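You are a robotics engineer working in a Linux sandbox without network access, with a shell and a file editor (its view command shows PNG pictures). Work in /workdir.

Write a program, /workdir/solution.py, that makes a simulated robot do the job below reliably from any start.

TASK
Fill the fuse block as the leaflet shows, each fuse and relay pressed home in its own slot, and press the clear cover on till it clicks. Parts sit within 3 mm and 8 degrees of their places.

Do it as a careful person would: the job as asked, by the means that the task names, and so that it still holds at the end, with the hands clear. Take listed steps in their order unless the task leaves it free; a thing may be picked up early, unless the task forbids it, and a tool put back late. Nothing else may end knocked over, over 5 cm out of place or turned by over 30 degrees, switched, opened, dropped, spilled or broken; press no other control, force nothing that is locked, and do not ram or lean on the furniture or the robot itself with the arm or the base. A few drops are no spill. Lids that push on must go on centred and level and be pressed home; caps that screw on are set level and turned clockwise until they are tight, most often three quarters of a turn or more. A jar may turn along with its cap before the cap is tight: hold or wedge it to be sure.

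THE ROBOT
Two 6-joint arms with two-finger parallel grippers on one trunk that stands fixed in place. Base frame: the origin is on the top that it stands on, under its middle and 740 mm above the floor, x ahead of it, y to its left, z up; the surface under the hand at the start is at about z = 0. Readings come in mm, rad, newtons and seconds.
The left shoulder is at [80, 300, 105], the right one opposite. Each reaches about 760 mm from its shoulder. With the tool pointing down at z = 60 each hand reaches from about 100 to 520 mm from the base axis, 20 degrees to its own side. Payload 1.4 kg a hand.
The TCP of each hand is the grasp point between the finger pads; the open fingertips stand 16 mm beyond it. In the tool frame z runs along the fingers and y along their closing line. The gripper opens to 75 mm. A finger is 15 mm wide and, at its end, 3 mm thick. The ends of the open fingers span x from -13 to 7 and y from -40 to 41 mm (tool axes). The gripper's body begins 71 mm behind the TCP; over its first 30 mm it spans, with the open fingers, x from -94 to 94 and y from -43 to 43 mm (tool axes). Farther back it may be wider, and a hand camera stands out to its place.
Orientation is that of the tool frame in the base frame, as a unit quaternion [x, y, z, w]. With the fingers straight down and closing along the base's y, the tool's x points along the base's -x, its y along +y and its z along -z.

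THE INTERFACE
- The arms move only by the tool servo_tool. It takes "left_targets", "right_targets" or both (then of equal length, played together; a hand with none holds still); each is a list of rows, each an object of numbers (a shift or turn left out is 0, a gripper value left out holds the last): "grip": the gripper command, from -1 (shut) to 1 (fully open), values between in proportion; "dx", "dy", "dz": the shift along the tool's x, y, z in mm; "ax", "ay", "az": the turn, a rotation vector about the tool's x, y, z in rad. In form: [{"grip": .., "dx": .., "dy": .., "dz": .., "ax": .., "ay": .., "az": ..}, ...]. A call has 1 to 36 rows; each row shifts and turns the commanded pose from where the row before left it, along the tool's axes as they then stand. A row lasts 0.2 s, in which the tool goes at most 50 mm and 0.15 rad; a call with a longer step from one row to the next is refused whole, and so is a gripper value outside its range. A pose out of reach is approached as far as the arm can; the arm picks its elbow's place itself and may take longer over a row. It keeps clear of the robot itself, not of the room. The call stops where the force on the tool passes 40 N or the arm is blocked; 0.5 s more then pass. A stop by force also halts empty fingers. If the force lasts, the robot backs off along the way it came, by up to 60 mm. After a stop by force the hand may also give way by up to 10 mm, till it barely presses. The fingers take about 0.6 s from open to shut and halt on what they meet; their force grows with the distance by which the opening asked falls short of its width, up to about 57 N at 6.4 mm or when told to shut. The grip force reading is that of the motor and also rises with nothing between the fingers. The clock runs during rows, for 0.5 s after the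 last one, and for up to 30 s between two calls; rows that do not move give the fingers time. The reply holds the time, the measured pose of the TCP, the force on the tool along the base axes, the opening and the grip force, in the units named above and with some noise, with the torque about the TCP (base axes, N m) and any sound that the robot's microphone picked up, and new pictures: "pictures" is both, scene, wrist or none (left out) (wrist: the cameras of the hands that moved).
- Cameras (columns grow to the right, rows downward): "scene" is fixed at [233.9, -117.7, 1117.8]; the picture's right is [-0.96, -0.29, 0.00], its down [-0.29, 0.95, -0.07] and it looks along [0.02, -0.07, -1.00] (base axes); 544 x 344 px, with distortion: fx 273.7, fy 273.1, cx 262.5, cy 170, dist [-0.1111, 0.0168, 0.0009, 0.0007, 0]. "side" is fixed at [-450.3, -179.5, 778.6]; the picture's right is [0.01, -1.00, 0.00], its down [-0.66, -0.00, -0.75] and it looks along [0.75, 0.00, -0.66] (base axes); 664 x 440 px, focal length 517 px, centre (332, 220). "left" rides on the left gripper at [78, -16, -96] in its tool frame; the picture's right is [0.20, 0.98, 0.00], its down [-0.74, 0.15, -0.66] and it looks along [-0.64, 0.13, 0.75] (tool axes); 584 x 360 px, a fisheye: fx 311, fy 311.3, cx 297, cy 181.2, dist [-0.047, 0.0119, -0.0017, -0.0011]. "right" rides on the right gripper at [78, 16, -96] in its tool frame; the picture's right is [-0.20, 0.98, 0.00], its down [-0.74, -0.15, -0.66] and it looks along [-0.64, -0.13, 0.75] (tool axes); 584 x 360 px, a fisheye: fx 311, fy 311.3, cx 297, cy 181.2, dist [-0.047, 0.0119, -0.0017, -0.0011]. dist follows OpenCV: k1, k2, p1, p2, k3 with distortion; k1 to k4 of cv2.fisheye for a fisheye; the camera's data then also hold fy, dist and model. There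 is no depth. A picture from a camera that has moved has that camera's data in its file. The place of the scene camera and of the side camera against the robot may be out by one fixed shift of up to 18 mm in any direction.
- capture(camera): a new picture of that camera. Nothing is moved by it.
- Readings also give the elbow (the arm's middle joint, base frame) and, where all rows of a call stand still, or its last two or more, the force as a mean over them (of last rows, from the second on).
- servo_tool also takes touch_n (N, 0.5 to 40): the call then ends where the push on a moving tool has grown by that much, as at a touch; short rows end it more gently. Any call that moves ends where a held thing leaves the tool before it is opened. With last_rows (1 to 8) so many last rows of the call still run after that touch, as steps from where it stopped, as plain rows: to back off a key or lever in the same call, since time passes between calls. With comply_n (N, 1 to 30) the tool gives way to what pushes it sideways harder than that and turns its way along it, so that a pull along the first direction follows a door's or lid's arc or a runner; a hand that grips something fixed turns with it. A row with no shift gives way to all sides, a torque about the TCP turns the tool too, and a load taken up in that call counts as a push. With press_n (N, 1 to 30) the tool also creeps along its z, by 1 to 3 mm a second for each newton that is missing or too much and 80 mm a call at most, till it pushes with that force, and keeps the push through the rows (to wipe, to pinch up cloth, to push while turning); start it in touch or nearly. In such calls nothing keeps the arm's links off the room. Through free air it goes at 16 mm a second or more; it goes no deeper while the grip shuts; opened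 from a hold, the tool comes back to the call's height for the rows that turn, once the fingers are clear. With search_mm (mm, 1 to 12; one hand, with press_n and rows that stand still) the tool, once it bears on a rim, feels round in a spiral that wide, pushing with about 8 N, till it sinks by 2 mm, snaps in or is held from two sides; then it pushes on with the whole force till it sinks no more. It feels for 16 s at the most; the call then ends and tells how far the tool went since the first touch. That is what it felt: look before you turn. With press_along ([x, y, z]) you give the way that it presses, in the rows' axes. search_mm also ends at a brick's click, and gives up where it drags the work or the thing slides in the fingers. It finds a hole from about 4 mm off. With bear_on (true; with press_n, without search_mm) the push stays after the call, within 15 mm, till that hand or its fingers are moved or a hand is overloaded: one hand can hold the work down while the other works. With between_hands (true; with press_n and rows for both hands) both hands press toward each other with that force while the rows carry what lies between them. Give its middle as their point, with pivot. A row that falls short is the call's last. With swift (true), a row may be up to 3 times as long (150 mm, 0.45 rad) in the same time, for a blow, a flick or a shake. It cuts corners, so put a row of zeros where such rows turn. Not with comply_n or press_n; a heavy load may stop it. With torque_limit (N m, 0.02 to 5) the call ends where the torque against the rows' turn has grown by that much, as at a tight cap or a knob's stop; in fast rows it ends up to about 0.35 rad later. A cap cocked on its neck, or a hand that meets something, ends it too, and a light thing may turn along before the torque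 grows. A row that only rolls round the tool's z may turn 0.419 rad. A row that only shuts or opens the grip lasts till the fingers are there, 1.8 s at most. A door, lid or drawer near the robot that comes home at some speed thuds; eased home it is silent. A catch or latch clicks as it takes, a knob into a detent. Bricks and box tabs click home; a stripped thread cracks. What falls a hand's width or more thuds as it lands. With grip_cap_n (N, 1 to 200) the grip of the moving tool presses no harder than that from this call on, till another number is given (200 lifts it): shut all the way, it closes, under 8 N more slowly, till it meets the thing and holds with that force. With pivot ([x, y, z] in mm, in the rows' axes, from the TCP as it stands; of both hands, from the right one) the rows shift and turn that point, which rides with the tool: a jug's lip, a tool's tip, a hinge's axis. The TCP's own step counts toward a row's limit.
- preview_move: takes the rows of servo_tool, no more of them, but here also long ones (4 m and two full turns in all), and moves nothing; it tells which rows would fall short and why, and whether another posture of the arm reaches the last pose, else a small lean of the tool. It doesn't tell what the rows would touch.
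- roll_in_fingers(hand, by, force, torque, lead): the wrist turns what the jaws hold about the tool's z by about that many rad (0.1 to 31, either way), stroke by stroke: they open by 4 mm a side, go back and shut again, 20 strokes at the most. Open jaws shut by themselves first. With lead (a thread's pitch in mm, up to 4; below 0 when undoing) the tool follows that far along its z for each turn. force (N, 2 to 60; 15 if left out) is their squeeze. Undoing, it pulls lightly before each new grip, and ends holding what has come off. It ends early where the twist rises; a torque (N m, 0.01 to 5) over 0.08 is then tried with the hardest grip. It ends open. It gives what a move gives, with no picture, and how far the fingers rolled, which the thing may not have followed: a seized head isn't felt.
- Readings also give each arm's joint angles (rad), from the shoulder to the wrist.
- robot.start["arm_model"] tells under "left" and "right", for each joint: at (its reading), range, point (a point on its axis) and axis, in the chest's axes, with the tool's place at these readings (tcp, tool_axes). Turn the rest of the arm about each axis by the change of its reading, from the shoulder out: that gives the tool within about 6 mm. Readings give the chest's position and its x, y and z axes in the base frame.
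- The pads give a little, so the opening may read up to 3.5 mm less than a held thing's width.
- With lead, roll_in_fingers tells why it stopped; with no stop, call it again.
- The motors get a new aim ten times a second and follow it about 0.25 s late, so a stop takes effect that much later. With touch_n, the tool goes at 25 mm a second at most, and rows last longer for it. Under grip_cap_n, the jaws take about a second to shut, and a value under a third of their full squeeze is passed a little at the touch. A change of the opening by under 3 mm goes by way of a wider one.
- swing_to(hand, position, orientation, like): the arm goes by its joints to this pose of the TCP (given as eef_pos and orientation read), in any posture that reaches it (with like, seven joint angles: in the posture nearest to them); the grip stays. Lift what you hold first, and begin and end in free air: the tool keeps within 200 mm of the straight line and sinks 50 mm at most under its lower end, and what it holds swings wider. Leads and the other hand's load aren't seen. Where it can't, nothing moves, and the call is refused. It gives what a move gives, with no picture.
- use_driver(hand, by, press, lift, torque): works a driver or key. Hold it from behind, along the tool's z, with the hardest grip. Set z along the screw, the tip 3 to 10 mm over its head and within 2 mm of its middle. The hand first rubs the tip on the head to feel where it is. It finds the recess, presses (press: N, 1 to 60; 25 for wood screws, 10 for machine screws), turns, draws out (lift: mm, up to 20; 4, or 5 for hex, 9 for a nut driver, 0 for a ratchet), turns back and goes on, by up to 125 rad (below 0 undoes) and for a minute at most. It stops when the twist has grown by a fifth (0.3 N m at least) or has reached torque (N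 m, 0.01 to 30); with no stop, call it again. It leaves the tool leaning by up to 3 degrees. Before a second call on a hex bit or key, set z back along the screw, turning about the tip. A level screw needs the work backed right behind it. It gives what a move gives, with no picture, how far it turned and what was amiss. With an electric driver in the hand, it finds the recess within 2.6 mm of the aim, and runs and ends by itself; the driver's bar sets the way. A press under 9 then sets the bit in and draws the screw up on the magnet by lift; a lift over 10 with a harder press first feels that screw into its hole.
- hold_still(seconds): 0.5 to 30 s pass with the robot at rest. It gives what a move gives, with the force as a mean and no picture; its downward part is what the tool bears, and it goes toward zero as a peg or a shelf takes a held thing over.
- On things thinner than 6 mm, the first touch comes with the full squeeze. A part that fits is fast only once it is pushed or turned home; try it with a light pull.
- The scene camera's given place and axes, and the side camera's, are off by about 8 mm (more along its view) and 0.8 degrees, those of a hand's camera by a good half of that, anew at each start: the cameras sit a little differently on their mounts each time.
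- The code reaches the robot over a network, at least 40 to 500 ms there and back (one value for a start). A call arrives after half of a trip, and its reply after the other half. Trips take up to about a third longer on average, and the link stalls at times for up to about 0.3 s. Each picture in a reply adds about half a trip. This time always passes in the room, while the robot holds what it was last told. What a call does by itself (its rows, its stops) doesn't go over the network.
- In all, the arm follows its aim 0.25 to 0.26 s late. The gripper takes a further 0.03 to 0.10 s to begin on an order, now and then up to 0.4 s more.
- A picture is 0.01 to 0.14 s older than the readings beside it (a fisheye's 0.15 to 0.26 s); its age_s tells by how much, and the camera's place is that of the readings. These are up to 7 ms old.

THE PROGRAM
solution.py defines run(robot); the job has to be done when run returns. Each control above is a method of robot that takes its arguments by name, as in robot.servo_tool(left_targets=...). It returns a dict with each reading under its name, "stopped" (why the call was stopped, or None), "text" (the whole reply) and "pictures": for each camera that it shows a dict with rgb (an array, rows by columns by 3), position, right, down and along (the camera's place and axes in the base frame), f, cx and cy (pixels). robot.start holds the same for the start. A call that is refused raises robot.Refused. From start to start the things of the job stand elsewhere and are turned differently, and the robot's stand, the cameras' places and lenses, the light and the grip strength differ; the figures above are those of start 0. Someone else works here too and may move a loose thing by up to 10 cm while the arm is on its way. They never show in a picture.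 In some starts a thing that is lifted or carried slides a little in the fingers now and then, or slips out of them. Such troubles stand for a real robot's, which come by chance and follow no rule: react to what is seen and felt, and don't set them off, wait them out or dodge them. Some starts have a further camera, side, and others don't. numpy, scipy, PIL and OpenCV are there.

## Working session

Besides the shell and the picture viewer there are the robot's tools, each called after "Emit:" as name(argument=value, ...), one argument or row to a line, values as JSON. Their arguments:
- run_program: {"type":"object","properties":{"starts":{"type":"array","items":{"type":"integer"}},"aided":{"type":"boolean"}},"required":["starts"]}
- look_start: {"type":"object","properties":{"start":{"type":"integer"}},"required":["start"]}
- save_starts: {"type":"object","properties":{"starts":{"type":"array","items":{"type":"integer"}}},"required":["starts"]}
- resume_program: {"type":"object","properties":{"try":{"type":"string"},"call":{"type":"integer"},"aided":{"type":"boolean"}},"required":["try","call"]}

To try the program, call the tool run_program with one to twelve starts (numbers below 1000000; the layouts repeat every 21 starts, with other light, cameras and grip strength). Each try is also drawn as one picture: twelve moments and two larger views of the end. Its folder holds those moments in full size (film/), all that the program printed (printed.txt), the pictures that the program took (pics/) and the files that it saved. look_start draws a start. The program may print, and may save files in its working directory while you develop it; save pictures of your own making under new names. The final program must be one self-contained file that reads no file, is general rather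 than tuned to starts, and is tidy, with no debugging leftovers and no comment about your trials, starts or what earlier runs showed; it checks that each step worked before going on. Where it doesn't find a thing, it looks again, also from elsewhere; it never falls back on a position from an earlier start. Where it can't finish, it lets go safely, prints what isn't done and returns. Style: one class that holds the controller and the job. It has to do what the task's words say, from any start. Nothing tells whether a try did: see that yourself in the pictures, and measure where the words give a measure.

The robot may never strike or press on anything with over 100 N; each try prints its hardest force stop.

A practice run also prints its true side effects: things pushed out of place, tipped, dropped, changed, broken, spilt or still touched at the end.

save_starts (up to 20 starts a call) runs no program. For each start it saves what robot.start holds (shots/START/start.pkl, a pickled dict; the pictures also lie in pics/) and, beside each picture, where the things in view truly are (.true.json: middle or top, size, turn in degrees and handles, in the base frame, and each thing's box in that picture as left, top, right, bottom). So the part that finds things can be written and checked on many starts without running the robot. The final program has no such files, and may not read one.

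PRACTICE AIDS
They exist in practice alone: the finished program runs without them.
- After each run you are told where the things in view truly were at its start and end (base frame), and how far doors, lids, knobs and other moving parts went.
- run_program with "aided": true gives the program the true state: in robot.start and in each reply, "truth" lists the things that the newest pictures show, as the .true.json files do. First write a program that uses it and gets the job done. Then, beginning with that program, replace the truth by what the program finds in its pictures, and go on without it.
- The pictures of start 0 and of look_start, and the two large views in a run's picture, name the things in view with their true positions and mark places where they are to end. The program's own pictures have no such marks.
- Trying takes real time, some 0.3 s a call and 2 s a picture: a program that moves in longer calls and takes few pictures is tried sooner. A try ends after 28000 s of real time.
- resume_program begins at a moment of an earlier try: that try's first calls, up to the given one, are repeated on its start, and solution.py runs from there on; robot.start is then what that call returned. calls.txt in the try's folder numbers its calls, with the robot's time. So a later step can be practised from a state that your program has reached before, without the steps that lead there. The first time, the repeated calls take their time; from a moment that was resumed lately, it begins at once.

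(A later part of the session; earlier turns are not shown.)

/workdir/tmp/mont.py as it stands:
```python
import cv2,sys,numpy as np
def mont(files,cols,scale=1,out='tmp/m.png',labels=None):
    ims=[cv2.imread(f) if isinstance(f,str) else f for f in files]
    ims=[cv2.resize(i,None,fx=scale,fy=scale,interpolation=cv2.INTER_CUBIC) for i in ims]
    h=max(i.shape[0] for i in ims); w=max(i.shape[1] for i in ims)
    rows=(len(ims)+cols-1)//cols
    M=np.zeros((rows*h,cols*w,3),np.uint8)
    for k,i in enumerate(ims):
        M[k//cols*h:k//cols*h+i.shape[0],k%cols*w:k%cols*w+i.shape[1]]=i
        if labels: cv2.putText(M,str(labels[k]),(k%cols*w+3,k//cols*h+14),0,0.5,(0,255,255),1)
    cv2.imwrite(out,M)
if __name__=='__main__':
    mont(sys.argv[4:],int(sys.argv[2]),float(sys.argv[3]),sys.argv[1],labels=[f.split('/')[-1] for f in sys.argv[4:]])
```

```bash
cd /workdir; cat src/f_parts.py; cat dev3.py
```

```text
    # ---- Finding how a part lies ----

    @staticmethod
    def middle(part):
        return apply(part.frame, part.shape.middle)

    def clues(self, view, part, frame):
        """Two images of a view: +1 where it shows a part's colour and -1 where it does not, and its edges."""
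        scale = view.focal[0] / np.linalg.norm(view.pose[:3, 3] - frame[:3, 3])
        brush = cv2.getStructuringElement(cv2.MORPH_ELLIPSE, (2 * round(2.2 * scale) + 1,) * 2)
        paint = self.paint(view, part.colour)
        foreign = np.maximum(ramp(view.off_mat, 0.28, 0.14), 0.2) if part.colour in HUES else 1
        signed = cv2.morphologyEx(paint - (1 - paint) * foreign, cv2.MORPH_CLOSE, brush) * self.unexplained(view, part.colour)
        slope = np.linalg.norm(np.gradient(cv2.GaussianBlur(view.colours, (0, 0), 0.7), axis=(0, 1)), axis=(0, 3))
        return [cv2.GaussianBlur(image, (0, 0), scale * part.shape.size[0] / 30) for image in (signed, ramp(slope, 3, 10) * view.free)]

    @staticmethod
    def coverage(views, clues, size, axes, middles):
        """For many poses of a box: the means of the colour clues over its faces and of the edge clues on their rims."""
        face = np.vstack([grid((1, 1), 5).reshape(-1, 3), RIM]) + Z / 2
        colour, edges, area, count = 0, 0, 1e-3, 1e-3
        for view, (signed, slope) in zip(views, clues):
            facing = unit(view.pose[:3, 3] - middles[0]) @ axes
            for axis in range(3):
                points = np.sign(facing[:, axis, None, None]) * (np.roll(face, axis + 1, 1) * size) @ axes.transpose(0, 2, 1)
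                pixels, share = project(view, middles[:, None] + points), np.abs(facing[:, axis]) * size.min() / size[axis]
                colour, area = colour + share * sample(signed, pixels[:, :-len(RIM)]).mean(1), area + share
                edges, count = edges + np.sqrt(share) * sample(slope, pixels[:, -len(RIM):]).mean(1), count + np.sqrt(share)
        return colour / len(views), edges / count, colour / area

    def search_body(self, views, clues, shape, middle, doubt, flat):
        """The pose in which a body fits the clues best, found by narrowing down random trials."""
        axes = np.resize(ORIENTATIONS[:FLAT_COUNT] if flat else ORIENTATIONS, (len(ORIENTATIONS), 3, 3))
        middles = middle + self.random.normal(0, doubt, (len(axes), 3)) * (1, 1, 1.4)
        for spread in (0.5, 0.35, 0.25, 0.15, 0.08, 0):
            colour, edges, _ = self.coverage(views, clues, shape.size, axes, middles)
            best = np.argsort(-colour - (1.5 if np.ptp(shape.size) < 2 else 0.3) * edges)[:60].repeat(8)
            twists = self.random.normal(0, 0.35 * spread, (len(best), 3)) * (Z if flat else 1)
            axes = Rotation.from_rotvec(twists).as_matrix() @ axes[best]
            middles = middles[best] + self.random.normal(0, doubt * spread, (len(best), 3))
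        return pose(middles[0] - axes[0] @ shape.middle, axes[0])

    def fill(self, views, clues, part):
        """How much of a part's silhouette has its colour, up to 1."""
        return self.coverage(views, clues, part.shape.size, part.frame[None, :3, :3], self.middle(part)[None])[2][0]

    def height_above_support(self, part, frame):
        """How far a part that lies flat is above the nearest level on which it could rest, or stand in a slot."""
        lowest, middle = self.lowest(frame, part.shape.corners), apply(frame, part.shape.middle)
        gaps = [lowest]
        for place, (low, high) in self.fixtures():
            local, top = apply(inverse(place), middle), place[2, 3] + high[2]
            if (local > low - 3)[:2].all() and (local < high + 3)[:2].all():
                slotted = frame[2, 2] > 0.9 and min(abs(top - FACE_Z), abs(top - HOLDERS[0][2])) < 1
                gaps.append(lowest - np.clip(lowest, top - slotted * BLADE_LENGTHS[part.kind], top))
        return min(gaps, key=abs)

    def oddness(self, part, frame, flat):
        """How unlikely it is that a part rests in a pose: one that is not flat must lean on something."""
        if flat:
            return 0.3 * ramp(abs(self.height_above_support(part, frame)), 1.5, 5) + 0.05 * (frame[2, 2] < -0.9)
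        points = apply(frame, part.shape.points)
        others = [(other.frame, other.shape.boxes[0]) for other in self.parts if other is not part]
        gap = distance_to_solids(points, [solid(place, *each) for place, each in self.fixtures() + others]).min()
        return 0.15 + 0.3 * ramp(-points[:, 2].min(), 1.5, 5) + 0.3 * ramp(abs(gap), 3, 6)

    def blades_seen(self, views, part, frame):
        """How well the views show blades where a pose would have them, from -1 to 1; 0 if they would be hidden."""
        shape, total, count = part.shape, 0, 0
        inner = np.vstack([np.linspace(low + (high - low) * 0.3, high - (high - low) * 0.3, 4) for low, high in shape.boxes[1:]])
        for view in views:
            points = inner[~hidden_by(shape.boxes[:1], inner, apply(inverse(frame), view.pose[:3, 3]))]
            paint = self.paint(view, "brass" if part.kind == "relay" else "grey")
            total += (2 * sample(paint, project(view, apply(frame, points))) - 1).sum()
            count += len(points)
        return total / (count + len(inner) / 2)

    def numerals_seen(self, views, part, frame):
        """How well the views show numerals on a fuse's top and none between its blades, from -1 to 1."""
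        size, total = part.shape.size, 0
        for view in views if part.colour in HUES else ():
            facing = unit(view.pose[:3, 3] - frame[:3, 3]) @ frame[:3, 2]
            points = grid((2, 2), 2) * size[1] / 5 + (facing > 0) * size[2] * Z
            total += ramp(abs(facing), 0.3, 0.7) * np.sign(facing) * (1 - 2 * sample(self.paint(view, part.colour), project(view, apply(frame, points))).mean())
        return total / len(views)

    def read_relay(self, views, part):
        """Reads a relay's colour from the face that is up, and turns its frame so that the stripe is on the near side."""
        up = np.abs(part.frame[2, :3]).argmax()
        face = part.shape.middle + np.roll(grid((16, 16), 0.5).reshape(-1, 3) + 14 * Z * np.sign(part.frame[2, up]), up + 1, 1)

        def brightness(points):
            return np.median([np.median(sample(view.colours, project(view, points))) for view in views])

        part.colour = "white" if brightness(apply(part.frame, face)) > 165 else "grey"
        if part.frame[2, 2] > 0.6:
            frames = [part.frame @ pose(axes=turn(Z * quarter * np.pi / 2)) for quarter in range(4)]
            greys = np.array([brightness(apply(frame, STRIPE)) for frame in frames])
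            part.frame = frames[greys.argmin()]
            return greys.min() < 0.6 * np.sort(greys)[1]
        return True

    def resolve(self, part, views):
        """Finds a part's pose from views of its rough place, and how well it is filled; it is sure if one pose fits best."""
        part.sure, shape, body = False, part.shape, BARE_BODIES[part.kind]
        clues, options = [self.clues(view, part, part.frame) for view in views], []
        start = part.frame
        for doubt, flat in ((6, True), (2, True), (6, False), (2, False)):
            middle = apply(start if doubt < 3 else part.frame, shape.middle)
            start = self.search_body(views, clues, body, middle, doubt, flat)
            found, _, moved = self.fit_shape(views, body, start, part.colour, self.leaning_prior(body, start, flat, 3), (2, 0, 0, 0))
            for axes in CUBE_TURNS if part.kind == "relay" else FLIPS:
                frame = turned(found, axes, shape.middle)
                edges, blade_edges = self.agreement(moved, shape, frame)
                blades = self.blades_seen(moved, part, frame)
                numerals = self.numerals_seen(moved, part, frame)
                score = edges + 0.15 * blades + 0.3 * blade_edges + 0.15 * numerals - self.oddness(part, frame, flat)
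                options.append((score, frame, flat, edges, blades, blade_edges, numerals))
        options.sort(key=lambda option: -option[0])
        score, frame, part.flat = options[0][:3]
        rival = max(option[0] for option in options if option[1][:3, 2] @ frame[:3, 2] < 0.7)
        gap = self.height_above_support(part, frame) if part.flat else self.lowest(frame, shape.corners)
        snaps = gap < 3.5 * part.flat
        frame = shifted(frame, -gap * snaps * Z)
        part.frame, _, moved = self.fit_shape(views, shape, frame, part.colour,
                                              self.leaning_prior(shape, frame, part.flat, 0.2 if snaps and gap else 3), (3, 0, 0, 0))
        fill = self.fill(moved, clues, part)
        legible = part.kind != "relay" or self.read_relay(moved, part)
        part.sure = legible and score > 0.5 and score - rival > 0.1 and fill > 0.3
        self.trace('resolve', part.kind, part.colour, part.flat, np.array([score, rival, fill, gap, *options[0][3:]]), part.sure)
        return fill

    @staticmethod
    def leaning_prior(shape, frame, flat, doubt):
        """Weighted misses that keep a shape near its height, and level if it is flat."""
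        def prior(new):
            rise = apply(new, shape.middle)[2] - apply(frame, shape.middle)[2]
            return np.r_[(new[2, :3] - frame[2, :3]) / (0.004 if flat else 0.15), rise / doubt]

        return prior

    def insight(self, view, part, others):
        """How much a view tells about a part, beyond what other views do."""
        middle = self.middle(part)
        points = middle + corners(*box(part.shape.size[0] * np.array([0.6, 0.6, 0.1])))
        sight, clear = view.pose[:3, 3] - middle, self.shows(view, points)
        things = [(frame, each[None]) for frame, each in self.fixtures()]
        things += [(other.frame, other.shape.boxes) for other in self.parts + [self.cover] if other and other is not part]
        for frame, boxes in things if clear.any() else ():
            clear *= ~hidden_by(boxes, apply(inverse(frame), points), apply(inverse(frame), view.pose[:3, 3]))
        apart = min([np.linalg.norm(unit(sight) - unit(other.pose[:3, 3] - middle)) / 0.8 for other in others] + [1])
        return clear.mean() ** 2 * apart * ramp(unit(sight)[2], 1.15, 0.88) * min(200 / np.linalg.norm(sight), 1.2) ** 2

    def examine(self, part, views, most=4):
        """Looks at a part from several sides until its pose is sure; False if it is not there."""
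        misses = 0
        for left in range(most, -1, -1):
            chosen, worths = [], []
            for _ in range(3):
                insights = [self.insight(view, part, chosen) for view in views]
                if max(insights, default=0) > 0.03:
                    chosen.append(views[np.argmax(insights)])
                    worths.append(max(insights))
            self.trace('worths', np.array(worths))
            if len(chosen) > 1 and (worths[1] > 0.45 or left <= most - 2):
                before = part.frame
                if self.resolve(part, chosen[::-1]) < 0.15:
                    part.frame, misses = before, misses + (worths[0] > 0.3)
                part.sure &= worths[1] > 0.2
                if part.sure or misses == 2:
                    return part.sure
            good = [view for view, worth in zip(chosen, worths) if worth > 0.45]
            view = left and self.look_at([self.middle(part)], (140, 200), lambda trial: self.insight(trial, part, good))
            if not view:
                return not misses
            views.append(view)

    def likely_places(self, maps, heights, size):
        """The places at which maps for several heights show a patch as of a body, the clearest first."""
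        inside = (np.abs(grid(BENCH_SIZE, 1 / CELL)[..., :2]) < np.array(SEARCH_SIZE) / 2 + 30).all(-1)
        side = min(size[1] + 2, 22)
        peaks = [(score * (1 - height / 300), frame[:3, 3] + height * Z) for height, level in zip(heights, maps)
                 for score, frame in self.find_patches(level * inside, (side, side), 14, 6, 0.22)]
        places = []
        for score, place in sorted(peaks, key=lambda peak: -peak[0]):
            if all(np.linalg.norm((place - other)[:2]) > size[0] for other in places):
                places.append(place)
                self.trace('peak', round(score, 2), apply(inverse(self.block), place))
        return places[:6]

    def missing(self, kind, colour):
        """How many parts of a kind are not known for sure; fuses are also told apart by colour."""
        def count(pairs):
            return sum(pair[0] == kind and (kind == "relay" or pair[1] == colour) for pair in pairs)

        return count(PLAN) - count((part.kind, part.colour) for part in self.parts if part.sure)

    def find_parts(self, views):
        """Finds the parts that are not known for sure, and how they lie."""
        heights = (4, 13, 24, 50)
        for kind, colour in dict.fromkeys((kind, colour if colour in HUES else "grey") for kind, colour, _, _ in PLAN[::-1]):
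            if self.missing(kind, colour) <= 0:
                continue
            for place in self.likely_places(self.evidence(views, colour, heights), heights, BODIES[kind]):
                part = self.make_part(kind, colour, pose(place - SHAPES[kind].middle))
                if self.missing(kind, colour) > 0 and self.is_new(part, 0.6) and self.examine(part, views):
                    self.parts = [other for other in self.parts if other.sure or not self.same_place(part, other, 0.6)]
                    self.parts += [part] * self.is_new(part, 0.35)

    def same_place(self, part, other, share):
        return part.kind == other.kind and np.linalg.norm(self.middle(part) - self.middle(other)) < share * part.shape.size[0]

    def is_new(self, part, share):
        return not any(self.same_place(part, other, share) for other in self.parts if other.sure)

    def survey(self, views):
        """Looks over the table, adding to the views given, and finds all that is loose on it."""
        self.scan(views, self.table_points(), 16)
        self.parts = [part for part in self.parts if part.sure]
        if not self.cover:
            self.find_cover(views)
        if len(self.holders) < len(HOLDERS):
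            self.find_furnishings(views)
        self.find_parts(views)

    def find_again(self, part):
        """Looks for a part that may have moved: where it was, and then around there."""
        views, place, points = [], self.middle(part), self.table_points()
        self.use(min(self.arms, key=lambda arm: np.linalg.norm(place - arm.base) + 200 * (arm is self.helper)))
        if part is self.cover or not self.examine(part, views):
            self.parts = [other for other in self.parts if other is not part]
            self.scan(views, points[np.linalg.norm(points - place, axis=1) < 170], 5)
            if part is self.cover:
                self.find_cover(views)
            self.find_parts(views)

import sys; sys.path.insert(0,'/workdir')
from devutil import *
from mont import mont
import traceback
def short(x):
    if isinstance(x,(float,np.floating)): return '%.2f'%x
    return str(x)
class Dev(FuseBlockJob):
    """the job, with a log"""
    def begin(j):
        j.out=open('out.txt','w'); j.log=[]; j.ims=[]; j.labs=[]; j.cur=None
    def p(j,*a): print(*map(short,a),file=j.out,flush=True)
    def trace(j,*a): j.p('     ',*a)
    def note(j,part,what): j.p('      note',what,j.latched,j.tr(part))
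    def tr(j,part):
        c=j.middle(part) if not part.carried else apply(j.tool(j.busy)@part.hold,part.shape.middle)
        T=[t for t in j.reply.get('truth',[]) if t['name'].startswith(part.colour) and part.kind.replace('relay','cube') in t['name'] or part.kind=='cover' and 'cover' in t['name']]
        if not T: return ''
        S=part.shape; f=part.frame if not part.carried else j.tool(j.busy)@part.hold; c=apply(f,(S.corners.min(0)+S.corners.max(0))/2)
        t=min(T,key=lambda t: np.linalg.norm(c-t['centre'])); return 'T-me %s yaw %s tilt %s (me %.0f)'%((t['centre']-c).round(1),t['yaw'],t['tilt'],np.arccos(np.clip(f[2,2],-1,1))/DEG)
    def take_reply(j,arm,reply,path=()):
        super().take_reply(arm,reply,path)
        extra=[l for l in reply['text'].split('\n') if l and not l.startswith(('left_','right_','t:','chest','right joints','left joints','left ','right '))]
        extra=[l for l in extra if not l.startswith(('picture','truth','stops so far'))]+[l for l in reply['text'].split('\n') if l.startswith(('left ','right ')) and 'joints allow' not in l]
        if reply['stopped'] or extra: j.p('      !',j.robot.n,round(reply['t']),(reply['stopped'] or '')[:90],str(extra)[:200],'w',j.width(arm))
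    def keep(j,what,part,view,frame,**kw):
        j.log.append(dict(what=what,kind=part.kind,colour=part.colour,frame=frame,view=slim(view),t=j.reply['t'],n=j.robot.n,truth=j.reply.get('truth'),block=j.block,**kw))
        j.ims.append(overlay(j,view,part.shape,frame,*({'cover':(180,0.6)}.get(part.kind,(72,1.5))))); j.labs.append('%d %s'%(j.robot.n,what))
    def confirm(j,part,view):
        f=part.frame; super().confirm(part,view); j.keep('hover',part,view,part.frame,thought=f,flat=part.flat); j.p('      ',j.tr(part))
    def fit_held(j,part,view,doubt,ground=None):
        h0=part.hold; super().fit_held(part,view,doubt,ground); S=part.shape; f=j.tool(view.arm,view.joints)@part.hold
        j.p('      held',ground is not None,getattr(view,'patches',0),'moved',apply(part.hold,S.middle)-apply(h0,S.middle),turn_vector(part.hold[:3,:3]@h0[:3,:3].T)/DEG,np.array(j.agreement([view],S,f)),'w',j.width(view.arm),j.tr(part))
        j.keep('held',part,view,f,hold0=h0,hold=part.hold,ground=ground,tool=j.tool(view.arm,view.joints))
    def make_move(j,p,m,slot):
        j.p('MOVE n',j.robot.n,'t',round(j.reply['t']),p.colour,p.kind,'at',apply(inverse(j.block),j.middle(p)).round(),m.arm.name,'askew'*(m.pick is not m.grip),'xyz'[np.abs(m.axes[:,1]).argmax()],round(slant(p.frame@m.pick)/DEG),round(slant(m.target.frame@m.grip)/DEG),'open',m.opening,m.release,'HOME' if m.target.slot is slot else 'SLOT' if m.target.slot else 'to',apply(inverse(j.block),m.target.frame[:3,3]).round())
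        super().make_move(p,m,slot)
        if p.home: j.p('   HOME',round(j.reply['t']))
    def shut(j,arm):
        a=j.tool(arm); super().shut(arm); j.p('      closed',j.width(arm),(j.tool(arm)-a)[:3,3])
    def recover(j,p,m):
        j.p('RECOVER',j.robot.n,sys.exc_info()[1],'w',j.width(m.arm),p.carried); super().recover(p,m)
    def find_again(j,p):
        j.p('FIND AGAIN',j.robot.n,p.colour,p.kind); super().find_again(p); j.listing()
    def listing(j):
        j.p('   parts',' '.join('%s%s%s%s%s'%(p.kind[0],p.colour[0],apply(inverse(j.block),j.middle(p))[:2].round().astype(int).tolist(),'' if p.sure else '?','' if p.frame[2,2]>.99 else '/%d'%round(np.arccos(np.clip(p.frame[2,2],-1,1))/DEG)) for p in j.parts+[j.cover] if p and not p.home))
    def survey(j,views):
        j.p('SURVEY',j.robot.n,round(j.reply['t'])); super().survey(views); j.listing()
    def resolve(j,part,views):
        r=super().resolve(part,views); j.log.append(dict(what='resolve',kind=part.kind,colour=part.colour,frame=part.frame,views=[slim(v) for v in views],n=j.robot.n,sure=part.sure,truth=j.reply.get('truth'),block=j.block)); return r
    def work_on(j,slot,last):
        j.checkpoint(); return super().work_on(slot,last)
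    def checkpoint(j):
        keep={k:vars(j).pop(k) for k in ('out','ims','labs','log')}; s=[a.sightings for a in j.arms]
        for a in j.arms: a.sightings=[copy.copy(v) for v in a.sightings[:1]]
        try: dump(j,'state_%d.pkl'%j.robot.n)
        finally:
            vars(j).update(keep)
            for a,x in zip(j.arms,s): a.sightings=x
    def finish(j):
        arms=[copy.copy(x) for x in j.arms]
        for x in arms: x.sightings=[]
        pickle.dump(dict(log=j.log,arms=arms,block=j.block,leaflet=j.leaflet,face=j.face,patches=j.face_patches,parts=j.parts,cover=j.cover,holders=j.holders),open('log.pkl','wb'))
        for k in range(0,len(j.ims),35): mont(j.ims[k:k+35],7,1,'m%d.png'%(k//35),j.labs[k:k+35])
        j.p('END',round(j.reply['t']),j.robot.n,'cpu',round(time.process_time()),time.strftime('%H:%M:%S'))
def whole(robot):
    j=Dev(Spy(robot)); j.begin(); j.p('start',time.strftime('%H:%M:%S'))
    try: j.run()
    except Exception: j.p(traceback.format_exc()); print('crashed')
    j.finish()
def resumed(robot,state):
    j=restore(robot,state,Dev); j.begin(); j.reply=robot.start; j.shyness=getattr(j,'shyness',0)
    if j.cover: j.cover.shape=SHAPES['cover']
    try: j.fill_block(); j.travel(j.busy,j.busy.parked)
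    except Exception: j.p(traceback.format_exc()); print('crashed')
    j.finish()
```

```bash
cd /workdir; grep -v "scan\|peak\|worths\|resolve" runs/039_start33/out.txt | cut -c1-200 | sed -n 1,120p
```

```text
start 23:00:32
SURVEY 24 68
   parts rw[94, -131] rg[225, -175] rg[204, 72]/90 mg[-424, -40]/90 mg[-190, -127]/90 mo[-247, 97]/90 sr[5, -74]/90 sr[-202, 40] sb[-177, 97] sb[-47, -108] sy[-113, 19]/90 cb[303, 192]
MOVE n 99 t 256 red small at [-202.   40.  -19.] right  x 0 0 open 33.10 33.10 HOME [ 70. -41.   0.]
      confirm 0.93 0.74 0.38 0.00 [ 0.91 -2.06 -0.08  0.02 -0.02 -0.82]
       T-me [-12.2  -1.4   0.3] yaw 0.0 tilt 0 (me 0)
      miss [ 1.44 -1.67  3.43]
      miss [-0.1   0.43 -1.41]
      closed 17.70 [-1.02  0.01 -0.07]
      held False 11 moved [-0.46  0.04 -1.15] [ 0.01 -1.49 -0.03] [0.77 0.34] w 17.70 T-me [-10.4  -3.1  -0.6] yaw -91.0 tilt 3 (me 3)
      miss [ 0.68 -9.26 12.22]
      miss [ 0.51 -9.06 11.34]
RECOVER 111 the hand does not get to its place w 17.70 True
FIND AGAIN 118 red small
   parts rw[94, -131] rg[225, -175] rg[204, 72]/90 mg[-424, -40]/90 mg[-190, -127]/90 mo[-247, 97]/90 sr[5, -74]/90 sr[-198, 53] sb[-177, 97] sb[-47, -108] sy[-113, 19]/90 cb[303, 192]
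MOVE n 124 t 303 red small at [-198.   53.  -17.] right  x 2 0 open 33.10 33.10 HOME [ 70. -41.   0.]
      confirm 0.94 0.86 0.35 0.00 [ 0.21 -0.39 -0.07  1.36 -1.17 -0.81]
       T-me [-12.   -2.5   0.6] yaw -5.0 tilt 3 (me 4)
      miss [ 0.74 -0.64  1.82]
      miss [-1.11 -0.89 -2.88]
      miss [-0.77  0.72  0.29]
      closed 17.70 [-0.76  0.13 -0.53]
      held False 11 moved [-0.28 -0.22 -0.73] [ 0.13  0.29 -0.06] [0.86 0.3 ] w 17.70 T-me [-10.7  -2.4   0. ] yaw -92.0 tilt 5 (me 3)
      miss [ 4.24 -6.57 11.87]
      miss [ 4.01 -6.64 11.16]
RECOVER 137 the hand does not get to its place w 17.70 True
FIND AGAIN 144 red small
   parts rw[94, -131] rg[225, -175] rg[204, 72]/90 mg[-424, -40]/90 mg[-190, -127]/90 mo[-247, 97]/90 sr[5, -74]/90 sr[-192, 66] sb[-177, 97] sb[-47, -108] sy[-113, 19]/90 cb[303, 192]
MOVE n 150 t 350 red small at [-192.   66.  -14.] right  x 5 5 open 33.10 33.10 HOME [ 70. -41.   0.]
      confirm 0.90 0.71 0.27 0.00 [-0.68  1.6  -0.03 -0.02  0.02  3.05]
       T-me [-11.1  -1.4  -1.1] yaw -12.0 tilt 6 (me 0)
      miss [ 1.88 -1.21  0.51]
      miss [-1.12  0.36  0.19]
      closed 18.30 [-0.19 -0.14 -0.1 ]
      held False 28 moved [-0.26 -0.57 -0.65] [ 0.11 -0.28  0.11] [0.6  0.67] w 18.30 T-me [-9.3 -0.7 -1.5] yaw -94.0 tilt 5 (me 1)
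      miss [-1.19  0.05  1.1 ]
      miss [ 0.95  0.59 -0.04]
      held True 25 moved [-0.91 -0.15  1.38] [-0.01 -0.24  0.11] [0.82 0.64] w 18.00 T-me [-11.4  -1.3  -0.5] yaw -93.0 tilt 4 (me 0)
      note [ 0.    0.    0.06 -0.07  0.01 25.  ] False T-me [-11.4  -1.3  -0.5] yaw -93.0 tilt 4 (me 0)
      press 12 False None [ 0.2  0.3 14.7]
      note [ 0.21  0.17 -1.55 24.  ] False T-me [-11.3  -0.9   0.1] yaw -92.0 tilt 3 (me 1)
      miss [ 0.09  0.71 -0.46]
      held True 25 moved [-0.15  0.02  0.14] [-0.07 -0.22  0.1 ] [0.8  0.59] w 18.00 T-me [-11.1  -0.7  -0.5] yaw -93.0 tilt 4 (me 0)
      note [ 0.    2.2  -0.25  0.66 -0.   25.  ] False T-me [-11.1  -0.7  -0.5] yaw -93.0 tilt 4 (me 0)
      press 12 False None [ 0.8 -0.8 15.6]
      note [-0.35  2.86 -0.18 25.  ] False T-me [-11.1  -0.7  -0.4] yaw -93.0 tilt 3 (me 1)
      miss [ 0.29  0.04 -0.47]
      held True 25 moved [ 0.14 -0.17 -0.08] [ 0.02 -0.2   0.05] [0.75 0.37] w 18.00 T-me [-11.4  -1.2  -0.5] yaw -92.0 tilt 4 (me 1)
      note [ 0.   -2.2   0.35 -0.66  0.   25.  ] False T-me [-11.4  -1.2  -0.5] yaw -92.0 tilt 4 (me 1)
      press 12 False None [-0.2  0.3 14.8]
      note [ 0.25 -2.6  -0.14 25.  ] False T-me [-11.7  -1.3  -0.3] yaw -92.0 tilt 4 (me 1)
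      miss [-0.89 -0.59 -0.13]
      miss [0.31 0.69 0.45]
      held True 25 moved [ 0.08  0.14 -0.19] [-0.04 -0.4  -0.  ] [0.7  0.45] w 18.00 T-me [-10.7  -1.2  -0.4] yaw -92.0 tilt 4 (me 0)
      note [ 2.2   0.   -0.99  0.41 -0.02 25.  ] False T-me [-10.7  -1.2  -0.4] yaw -92.0 tilt 4 (me 0)
      press 12 False None [ 0.6  0.2 12.5]
      note [ 1.18  0.45 -2.37 24.  ] False T-me [-10.5  -0.9  -0. ] yaw -91.0 tilt 4 (me 0)
      ! 194 418  ['heard: snap'] w 17.90
      press 20 True None [ 1.5  0.3 16.9]
   HOME 422
MOVE n 197 t 422 blue small at [-177.   97.  -31.] right  x 0 0 open 29.10 33.10 HOME [ 35. -41.   0.]
      confirm -0.24 0.27 0.17 0.00 [-0.68  8.37 -0.01 -0.01  0.   -4.9 ]
       T-me [-16.6  -9.8  -6.5] yaw -146.0 tilt 90 (me 0)
RECOVER 200 it does not lie as thought w 29.00 False
FIND AGAIN 201 blue small
   parts rw[94, -131] rg[225, -175] rg[204, 72]/90 mg[-424, -40]/90 mg[-190, -127]/90 mo[-247, 97]/90 sr[5, -74]/90 sb[-47, -108] sy[-113, 19]/90 sb[-560, 106]? sb[-560, 263]? sb[-557, 190]? sb[-557, 
MOVE n 220 t 460 blue small at [ -47. -108.  -31.] right  x 0 0 open 33.10 33.10 HOME [ 35. -41.   0.]
      confirm 0.94 0.85 0.08 0.00 [ 0.82  0.39 -0.08 -0.03  0.02  0.41]
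       T-me [-10.9  -2.9   0.5] yaw -53.0 tilt 0 (me 0)
      miss [1.77 1.4  0.46]
      miss [-0.73 -0.65  0.21]
      closed 17.60 [-0.79 -0.37 -0.82]
      held False 23 moved [-0.52 -0.04 -0.93] [-0.02 -0.67  0.04] [0.64 0.75] w 17.60 T-me [-10.3  -1.9  -0.5] yaw -90.0 tilt 0 (me 1)
      miss [-0.65 -0.11  0.65]
      held True 19 moved [ 0.4  -0.11 -0.38] [ 0.02 -0.42  0.03] [0.81 0.49] w 17.60 T-me [-11.   -1.9  -0.4] yaw -90.0 tilt 1 (me 1)
      note [ 0.    0.   -0.19 -0.27 -0.03 19.  ] False T-me [-11.   -1.9  -0.4] yaw -90.0 tilt 1 (me 1)
      ! 235 489  ['heard: snap'] w 17.60
      press 12 True None [-0.1  0.7  9.2]
   HOME 494
MOVE n 239 t 494 yellow small at [-113.   19.  -31.] right  z 10 10 open 17.40 26.40 to [29. 36.  3.]
      confirm -0.02 0.21 0.84 0.00 [-2.18 -0.01  0.29 -0.    0.34 -0.  ]
       T-me [-10.9  -2.7   0.5] yaw 50.0 tilt 90 (me 90)
RECOVER 242 it does not lie as thought w 17.60 False
FIND AGAIN 243 yellow small
   parts rw[94, -131] rg[225, -175] rg[204, 72]/90 mg[-424, -40]/90 mg[-190, -127]/90 mo[-247, 97]/90 sr[5, -74]/90 sy[-112, 19]/90 sb[-560, 106]? sb[-560, 263]? sb[-557, 190]? sb[-557, 130]? cb[303, 
MOVE n 249 t 514 yellow small at [-112.   19.  -31.] right askew z 3 0 open 23.53 26.40 to [-6. 31.  3.]
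      confirm 0.65 0.39 0.80 0.00 [-0.22 -0.01  0.65 -0.   -1.67 -0.01]
       T-me [-11.6  -0.4   0.5] yaw 50.0 tilt 90 (me 90)
      miss [ 1.31 12.91 34.21]
      miss [ 0.2  11.58 32.07]
      miss [ 0.6  11.43 32.15]
RECOVER 255 the hand does not get to its place w 23.20 False
FIND AGAIN 256 yellow small
   parts rw[94, -131] rg[225, -175] rg[204, 72]/90 mg[-424, -40]/90 mg[-190, -127]/90 mo[-247, 97]/90 sr[5, -74]/90 sy[-112, 20]/90 sb[-560, 106]? sb[-560, 263]? sb[-557, 190]? sb[-557, 130]? cb[303, 
MOVE n 263 t 546 yellow small at [-112.   20.  -31.] right askew z 2 0 open 21.98 26.40 to [-6. 31.  3.]
      confirm 0.34 0.34 0.82 0.00 [-0.1  -0.02 -0.63 -0.    0.87 -0.01]
       T-me [-11.3  -1.5   0.5] yaw 50.0 tilt 90 (me 90)
      miss [ 3.57 10.9  34.73]
      miss [ 1.79  9.34 32.26]
      miss [ 2.21  9.19 32.11]
RECOVER 269 the hand does not get to its place w 21.10 False
FIND AGAIN 270 yellow small
   parts rw[94, -131] rg[225, -175] rg[204, 72]/90 mg[-424, -40]/90 mg[-190, -127]/90 mo[-247, 97]/90 sr[5, -74]/90 sy[-112, 19]/90 sb[-560, 106]? sb[-560, 263]? sb[-557, 190]? sb[-557, 130]? cb[303, 
MOVE n 277 t 577 yellow small at [-112.   19.  -31.] right askew z 5 5 open 19.37 26.40 to [-6. 31.  3.]
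      confirm 0.88 0.67 0.66 0.00 [-0.41 -0.01 -0.24  0.01 -1.26 -0.  ]
       T-me [-10.2  -1.2   0.4] yaw 50.0 tilt 90 (me 90)
      miss [-8.73  5.    8.1 ]
      miss [-9.05  3.61  6.52]
      miss [-8.79  1.54  6.1 ]
RECOVER 283 the hand does not get to its place w 18.50 False
FIND AGAIN 284 yellow small
   parts rw[94, -131] rg[225, -175] rg[204, 72]/90 mg[-424, -40]/90 mg[-190, -127]/90 mo[-247, 97]/90 sr[5, -74]/90 sy[-113, 19]/90 sb[-560, 106]? sb[-560, 263]? sb[-557, 190]? sb[-557, 130]? cb[303, 
MOVE n 291 t 607 yellow small at [-113.   19.  -31.] right  z 10 10 open 17.40 26.40 to [29. 36.  3.]
      confirm 0.93 0.68 0.74 0.00 [-1.84 -0.03 -0.27 -0.01  0.07 -0.  ]
       T-me [-9.9 -1.6  0.4] yaw 50.0 tilt 90 (me 90)
      miss [-0.69  0.68  0.75]
      miss [1.71 0.52 1.93]
      miss [0.59 0.14 0.96]
      closed 0.10 [-0.72  0.95  2.69]
RECOVER 300 the fingers did not close on it squarely w 17.10 False
```

```bash
cd /workdir; ls runs/039_start33 | head -30; ls runs/039_start33/film runs/039_start33/pics | head -40; sed -n 105,120p runs/039_start33/calls.txt | cut -c1-300; ls runs/039_start33/*.png; cat devutil.py
```

```text
calls.txt
film
film.png
log.pkl
m0.png
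m1.png
out.txt
pics
printed.txt
solution.py
state_124.pkl
state_150.pkl
state_197.pkl
state_220.pkl
state_239.pkl
state_249.pkl
state_263.pkl
state_277.pkl
state_291.pkl
state_307.pkl
state_320.pkl
state_374.pkl
state_391.pkl
state_405.pkl
state_419.pkl
state_439.pkl
state_454.pkl
state_471.pkl
state_480.pkl
state_499.pkl
runs/039_start33/film:
00_0s.png
01_54s.png
02_92s.png
03_156s.png
04_255s.png
05_354s.png
06_555s.png
07_727s.png
08_908s.png
09_1125s.png
10_1316s.png
11_1571s.png

runs/039_start33/pics:
000_left.json
000_left.png
000_right.json
000_right.png
000_scene.json
000_scene.png
000_side.json
000_side.png
008_right.json
008_right.png
011_right.json
011_right.png
014_right.json
014_right.png
017_right.json
017_right.png
020_right.json
020_right.png
023_right.json
023_right.png
026_right.json
026_right.png
028_right.json
028_right.png
032_right.json
105 267.8 s servo_tool
106 269.0 s servo_tool
107 270.5 s servo_tool
108 275.1 s servo_tool
109 275.8 s servo_tool
110 278.0 s servo_tool
111 280.0 s servo_tool
112 281.3 s servo_tool
113 282.1 s swing_to
114 286.1 s servo_tool
115 287.3 s servo_tool
116 288.8 s servo_tool
117 290.0 s servo_tool
118 291.8 s servo_tool
119 293.0 s servo_tool
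120 296.1 s servo_tool
runs/039_start33/film.png
runs/039_start33/m0.png
runs/039_start33/m1.png
import sys,pickle,copy,time; sys.path[:0]=['/workdir','/workdir/tmp']
from job import *
import job
np.set_printoptions(precision=2,suppress=True,linewidth=200)
def slim(v):
    d={k:x for k,x in vars(v).items() if k not in('grey','colours','off_mat','arm','free','rgb','paints','maps')}
    d['rgb']=v.rgb.astype(np.uint8); d['free']=v.free.astype(np.uint8); d['arm']=v.arm.name if v.arm else None
    return d
def fat(d):
    v=Record(**d); v.rgb=v.rgb.astype(np.float32); v.free=v.free.astype(np.float32); v.grey=cv2.cvtColor(v.rgb,cv2.COLOR_RGB2GRAY); v.paints={}; v.maps={}; return v
def all_truth(start):
    from cam import truth
    f=[t for t in start['truth'] if t['name']=='leaflet'][0]
    for s in range(21):
        T=truth(s)
        if sum(any(t['name']==u['name'] and t['centre']==u['centre'] for u in T) for t in start['truth'])>=len(start['truth'])-1: return s,T

def offline(L):
    j=FuseBlockJob.__new__(FuseBlockJob); j.arms=L['arms']; j.block=L['block']; j.leaflet=L.get('leaflet'); j.holders=[]; j.parts=[]; j.cover=None
    j.busy=None
    for a in j.arms: a.parked=np.array([-a.sign*1.95,-0.4,1.7,1.3,0,0])
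    j.face,j.face_patches=j.draw_face(); j.random=np.random.default_rng(0)
    return j
def wake(j,d):
    v=fat(d); v.arm=next((a for a in j.arms if a.name==d['arm']),None); j.balance(v,j.block); return v
def overlay(j,v,shape,frame,h=40,s=4,centre=None,flip=True):
    c=project(v,apply(frame,shape.middle) if centre is None else centre).round().astype(int)
    im=cv2.copyMakeBorder(v.rgb.astype(np.uint8)[:,:,::-1],400,400,400,400,0)
    c=np.clip(c,-200,700); im=im[c[1]+400-h:c[1]+400+h,c[0]+400-h:c[0]+400+h]
    im=cv2.resize(im,None,fx=s,fy=s,interpolation=cv2.INTER_CUBIC)
    ch,px,out=j.outline(v,shape,frame)
    for k,p in zip(ch,px): cv2.circle(im,tuple((((p-c+h+0.5)*s-0.5)*16).astype(int)),14,(0,255,255) if shape.on_body[k] else (255,0,255),-1,cv2.LINE_AA,4)
    return im[::-1,::-1].copy() if flip else im

class Spy:
    """counts calls, logs replies"""
    def __init__(s,robot,n=0): s.robot=robot; s.start=robot.start; s.n=n; s.Refused=robot.Refused; s.log=[]
    def __getattr__(s,k):
        def f(**kw):
            r=getattr(s.robot,k)(**kw); s.n+=1; return r
        return f
def dump(j,name):
    r=j.robot; j.robot=None; rep=j.reply; j.reply={k:v for k,v in rep.items() if k!='pictures'}
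    for a in j.arms:
        for v in a.sightings: v.paints={}; v.maps={}
    pickle.dump((vars(j),r.n),open(name,'wb')); j.robot=r; j.reply=rep
def restore(robot,name,cls=None):
    d,n=pickle.load(open(name,'rb')); cls=cls or FuseBlockJob; j=cls.__new__(cls); vars(j).update(d); j.robot=Spy(robot,n); return j
def load_truth(j,T,M):
    j.parts=[]; j.holders=[]
    for t in T:
        n=t['name']; R=turn(Z*t['yaw']*DEG)@turn(X*t['tilt']*DEG)
        if n in('fuse holder','relay holder'):
            j.holders.append(Record(frame=M@pose((*t['centre'][:2],0),R),shape=make_shape([box(HOLDERS[n[0]=='r'])]))); continue
        if n=='leaflet' or 'holder' in n or not ('fuse' in n or 'relay' in n): continue
        colour,kind=n.split()[:2]; kind={'cube':'relay','fuse':'cover'}.get(kind,kind); S=SHAPES[kind]; cm=(S.corners.min(0)+S.corners.max(0))/2
        f=pose(np.array(t['centre'])-R@cm,R); low=apply(f,S.corners)[:,2].min(); f[2,3]-=low-min((0,10,18),key=lambda z:abs(z-low)) if min(abs(low-z) for z in (0,10,18))<1.5 else 0
        p=Record(kind=kind,colour='black' if kind=='cover' else colour,shape=S,frame=M@f,sure=True,flat=True,home=False,carried=False,views=[])
        if kind=='cover': j.cover=p
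        else: j.parts.append(p)
```

View /workdir/runs/039_start33/film.png

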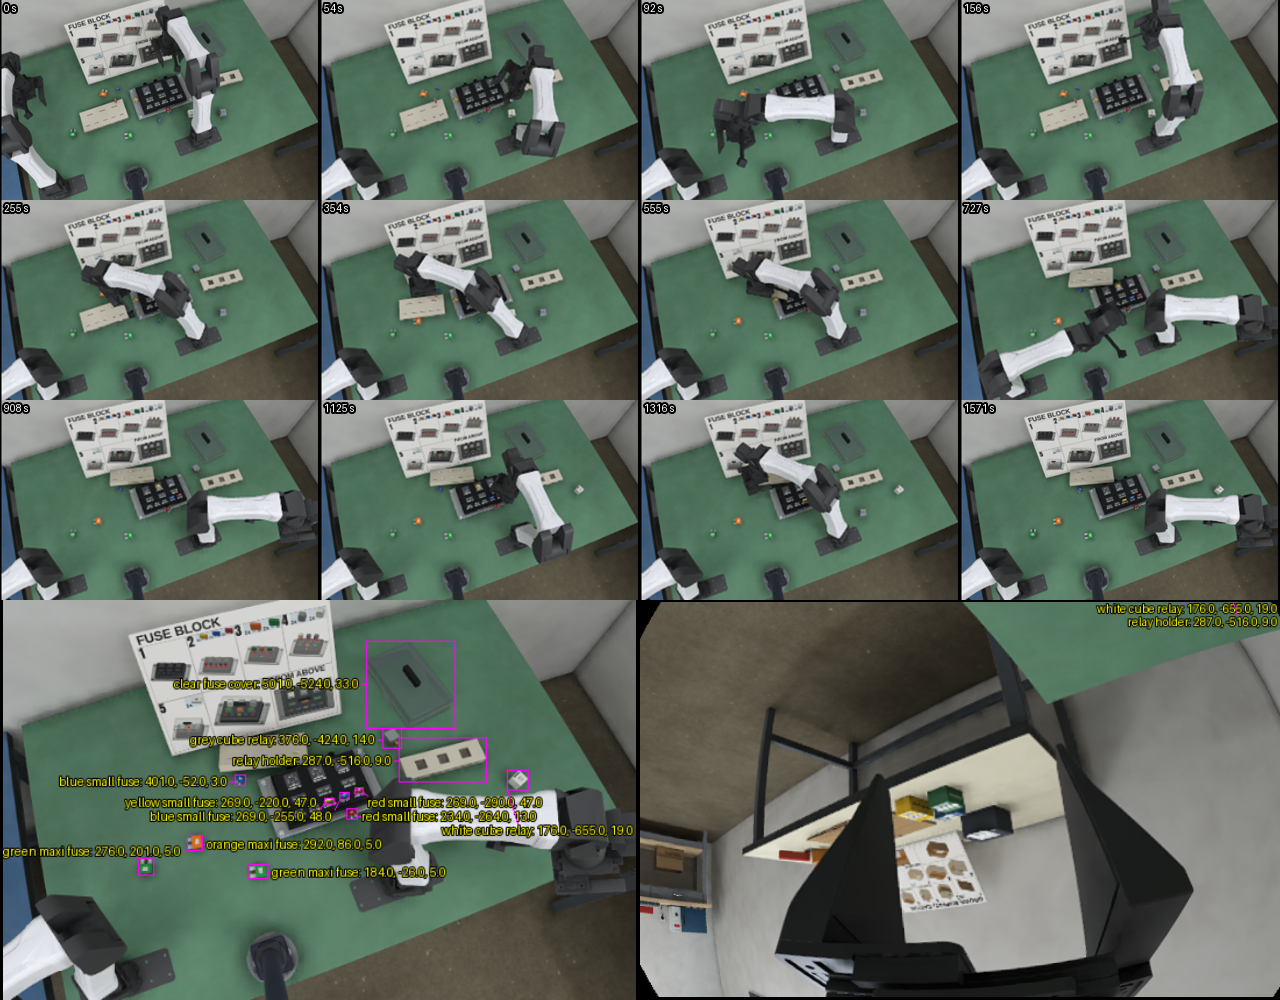

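```bash
cd /workdir; ls runs/039_start33/pics | grep png | awk -F_ '$1>=99 && $1<=160' | tr '\n' ' '; cat tmp/mont.py; cat runs/039_start33/printed.txt | tail -30 | cut -c1-200
```

```text
101_right.png 104_right.png 108_right.png 111_right.png 115_right.png 118_right.png 121_right.png 125_right.png 129_right.png 132_right.png 140_right.png 153_right.png 157_right.png 160_right.png import cv2,sys,numpy as np
def mont(files,cols,scale=1,out='tmp/m.png',labels=None):
    ims=[cv2.imread(f) if isinstance(f,str) else f for f in files]
    ims=[cv2.resize(i,None,fx=scale,fy=scale,interpolation=cv2.INTER_CUBIC) for i in ims]
    h=max(i.shape[0] for i in ims); w=max(i.shape[1] for i in ims)
    rows=(len(ims)+cols-1)//cols
    M=np.zeros((rows*h,cols*w,3),np.uint8)
    for k,i in enumerate(ims):
        M[k//cols*h:k//cols*h+i.shape[0],k%cols*w:k%cols*w+i.shape[1]]=i
        if labels: cv2.putText(M,str(labels[k]),(k%cols*w+3,k//cols*h+14),0,0.5,(0,255,255),1)
    cv2.imwrite(out,M)
if __name__=='__main__':
    mont(sys.argv[4:],int(sys.argv[2]),float(sys.argv[3]),sys.argv[1],labels=[f.split('/')[-1] for f in sys.argv[4:]])
blue small: it does not lie as thought
yellow small: it does not lie as thought
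yellow small: the hand does not get to its place
yellow small: the hand does not get to its place
yellow small: the hand does not get to its place
yellow small: the fingers did not close on it squarely
blue small: it does not lie as thought
blue small: the hand does not get to its place
blue small: the hand does not get to its place
blue small: the hand does not get to its place
blue small: it does not lie as thought
blue small: it does not lie as thought
red small: the fingers did not close on it squarely
red small: the arm was stopped on its way
red small: no hand can take it
red small: the arm was stopped on its way
red small: no hand can take it
blue small: it does not lie as thought
blue small: the hand does not get to its place
blue small: the hand does not get to its place
blue small: the hand does not get to its place
blue small: the hand does not get to its place
blue small: the hand does not get to its place
red small: no hand can take it
red small: no hand can take it
red small: no hand can take it
red small: no hand can take it
red small: no hand can take it
red small: the hand does not get to its place
Not done: red small, blue small, green maxi, orange maxi, green maxi, white relay, grey relay, grey relay, black cover
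```

```bash
cd /workdir; P=runs/039_start33/pics; python3 tmp/mont.py tmp/m.png 3 0.75 $P/101_right.png $P/104_right.png $P/108_right.png $P/111_right.png $P/115_right.png $P/125_right.png $P/132_right.png $P/140_right.png $P/153_right.png
```

```text
(no output)
```

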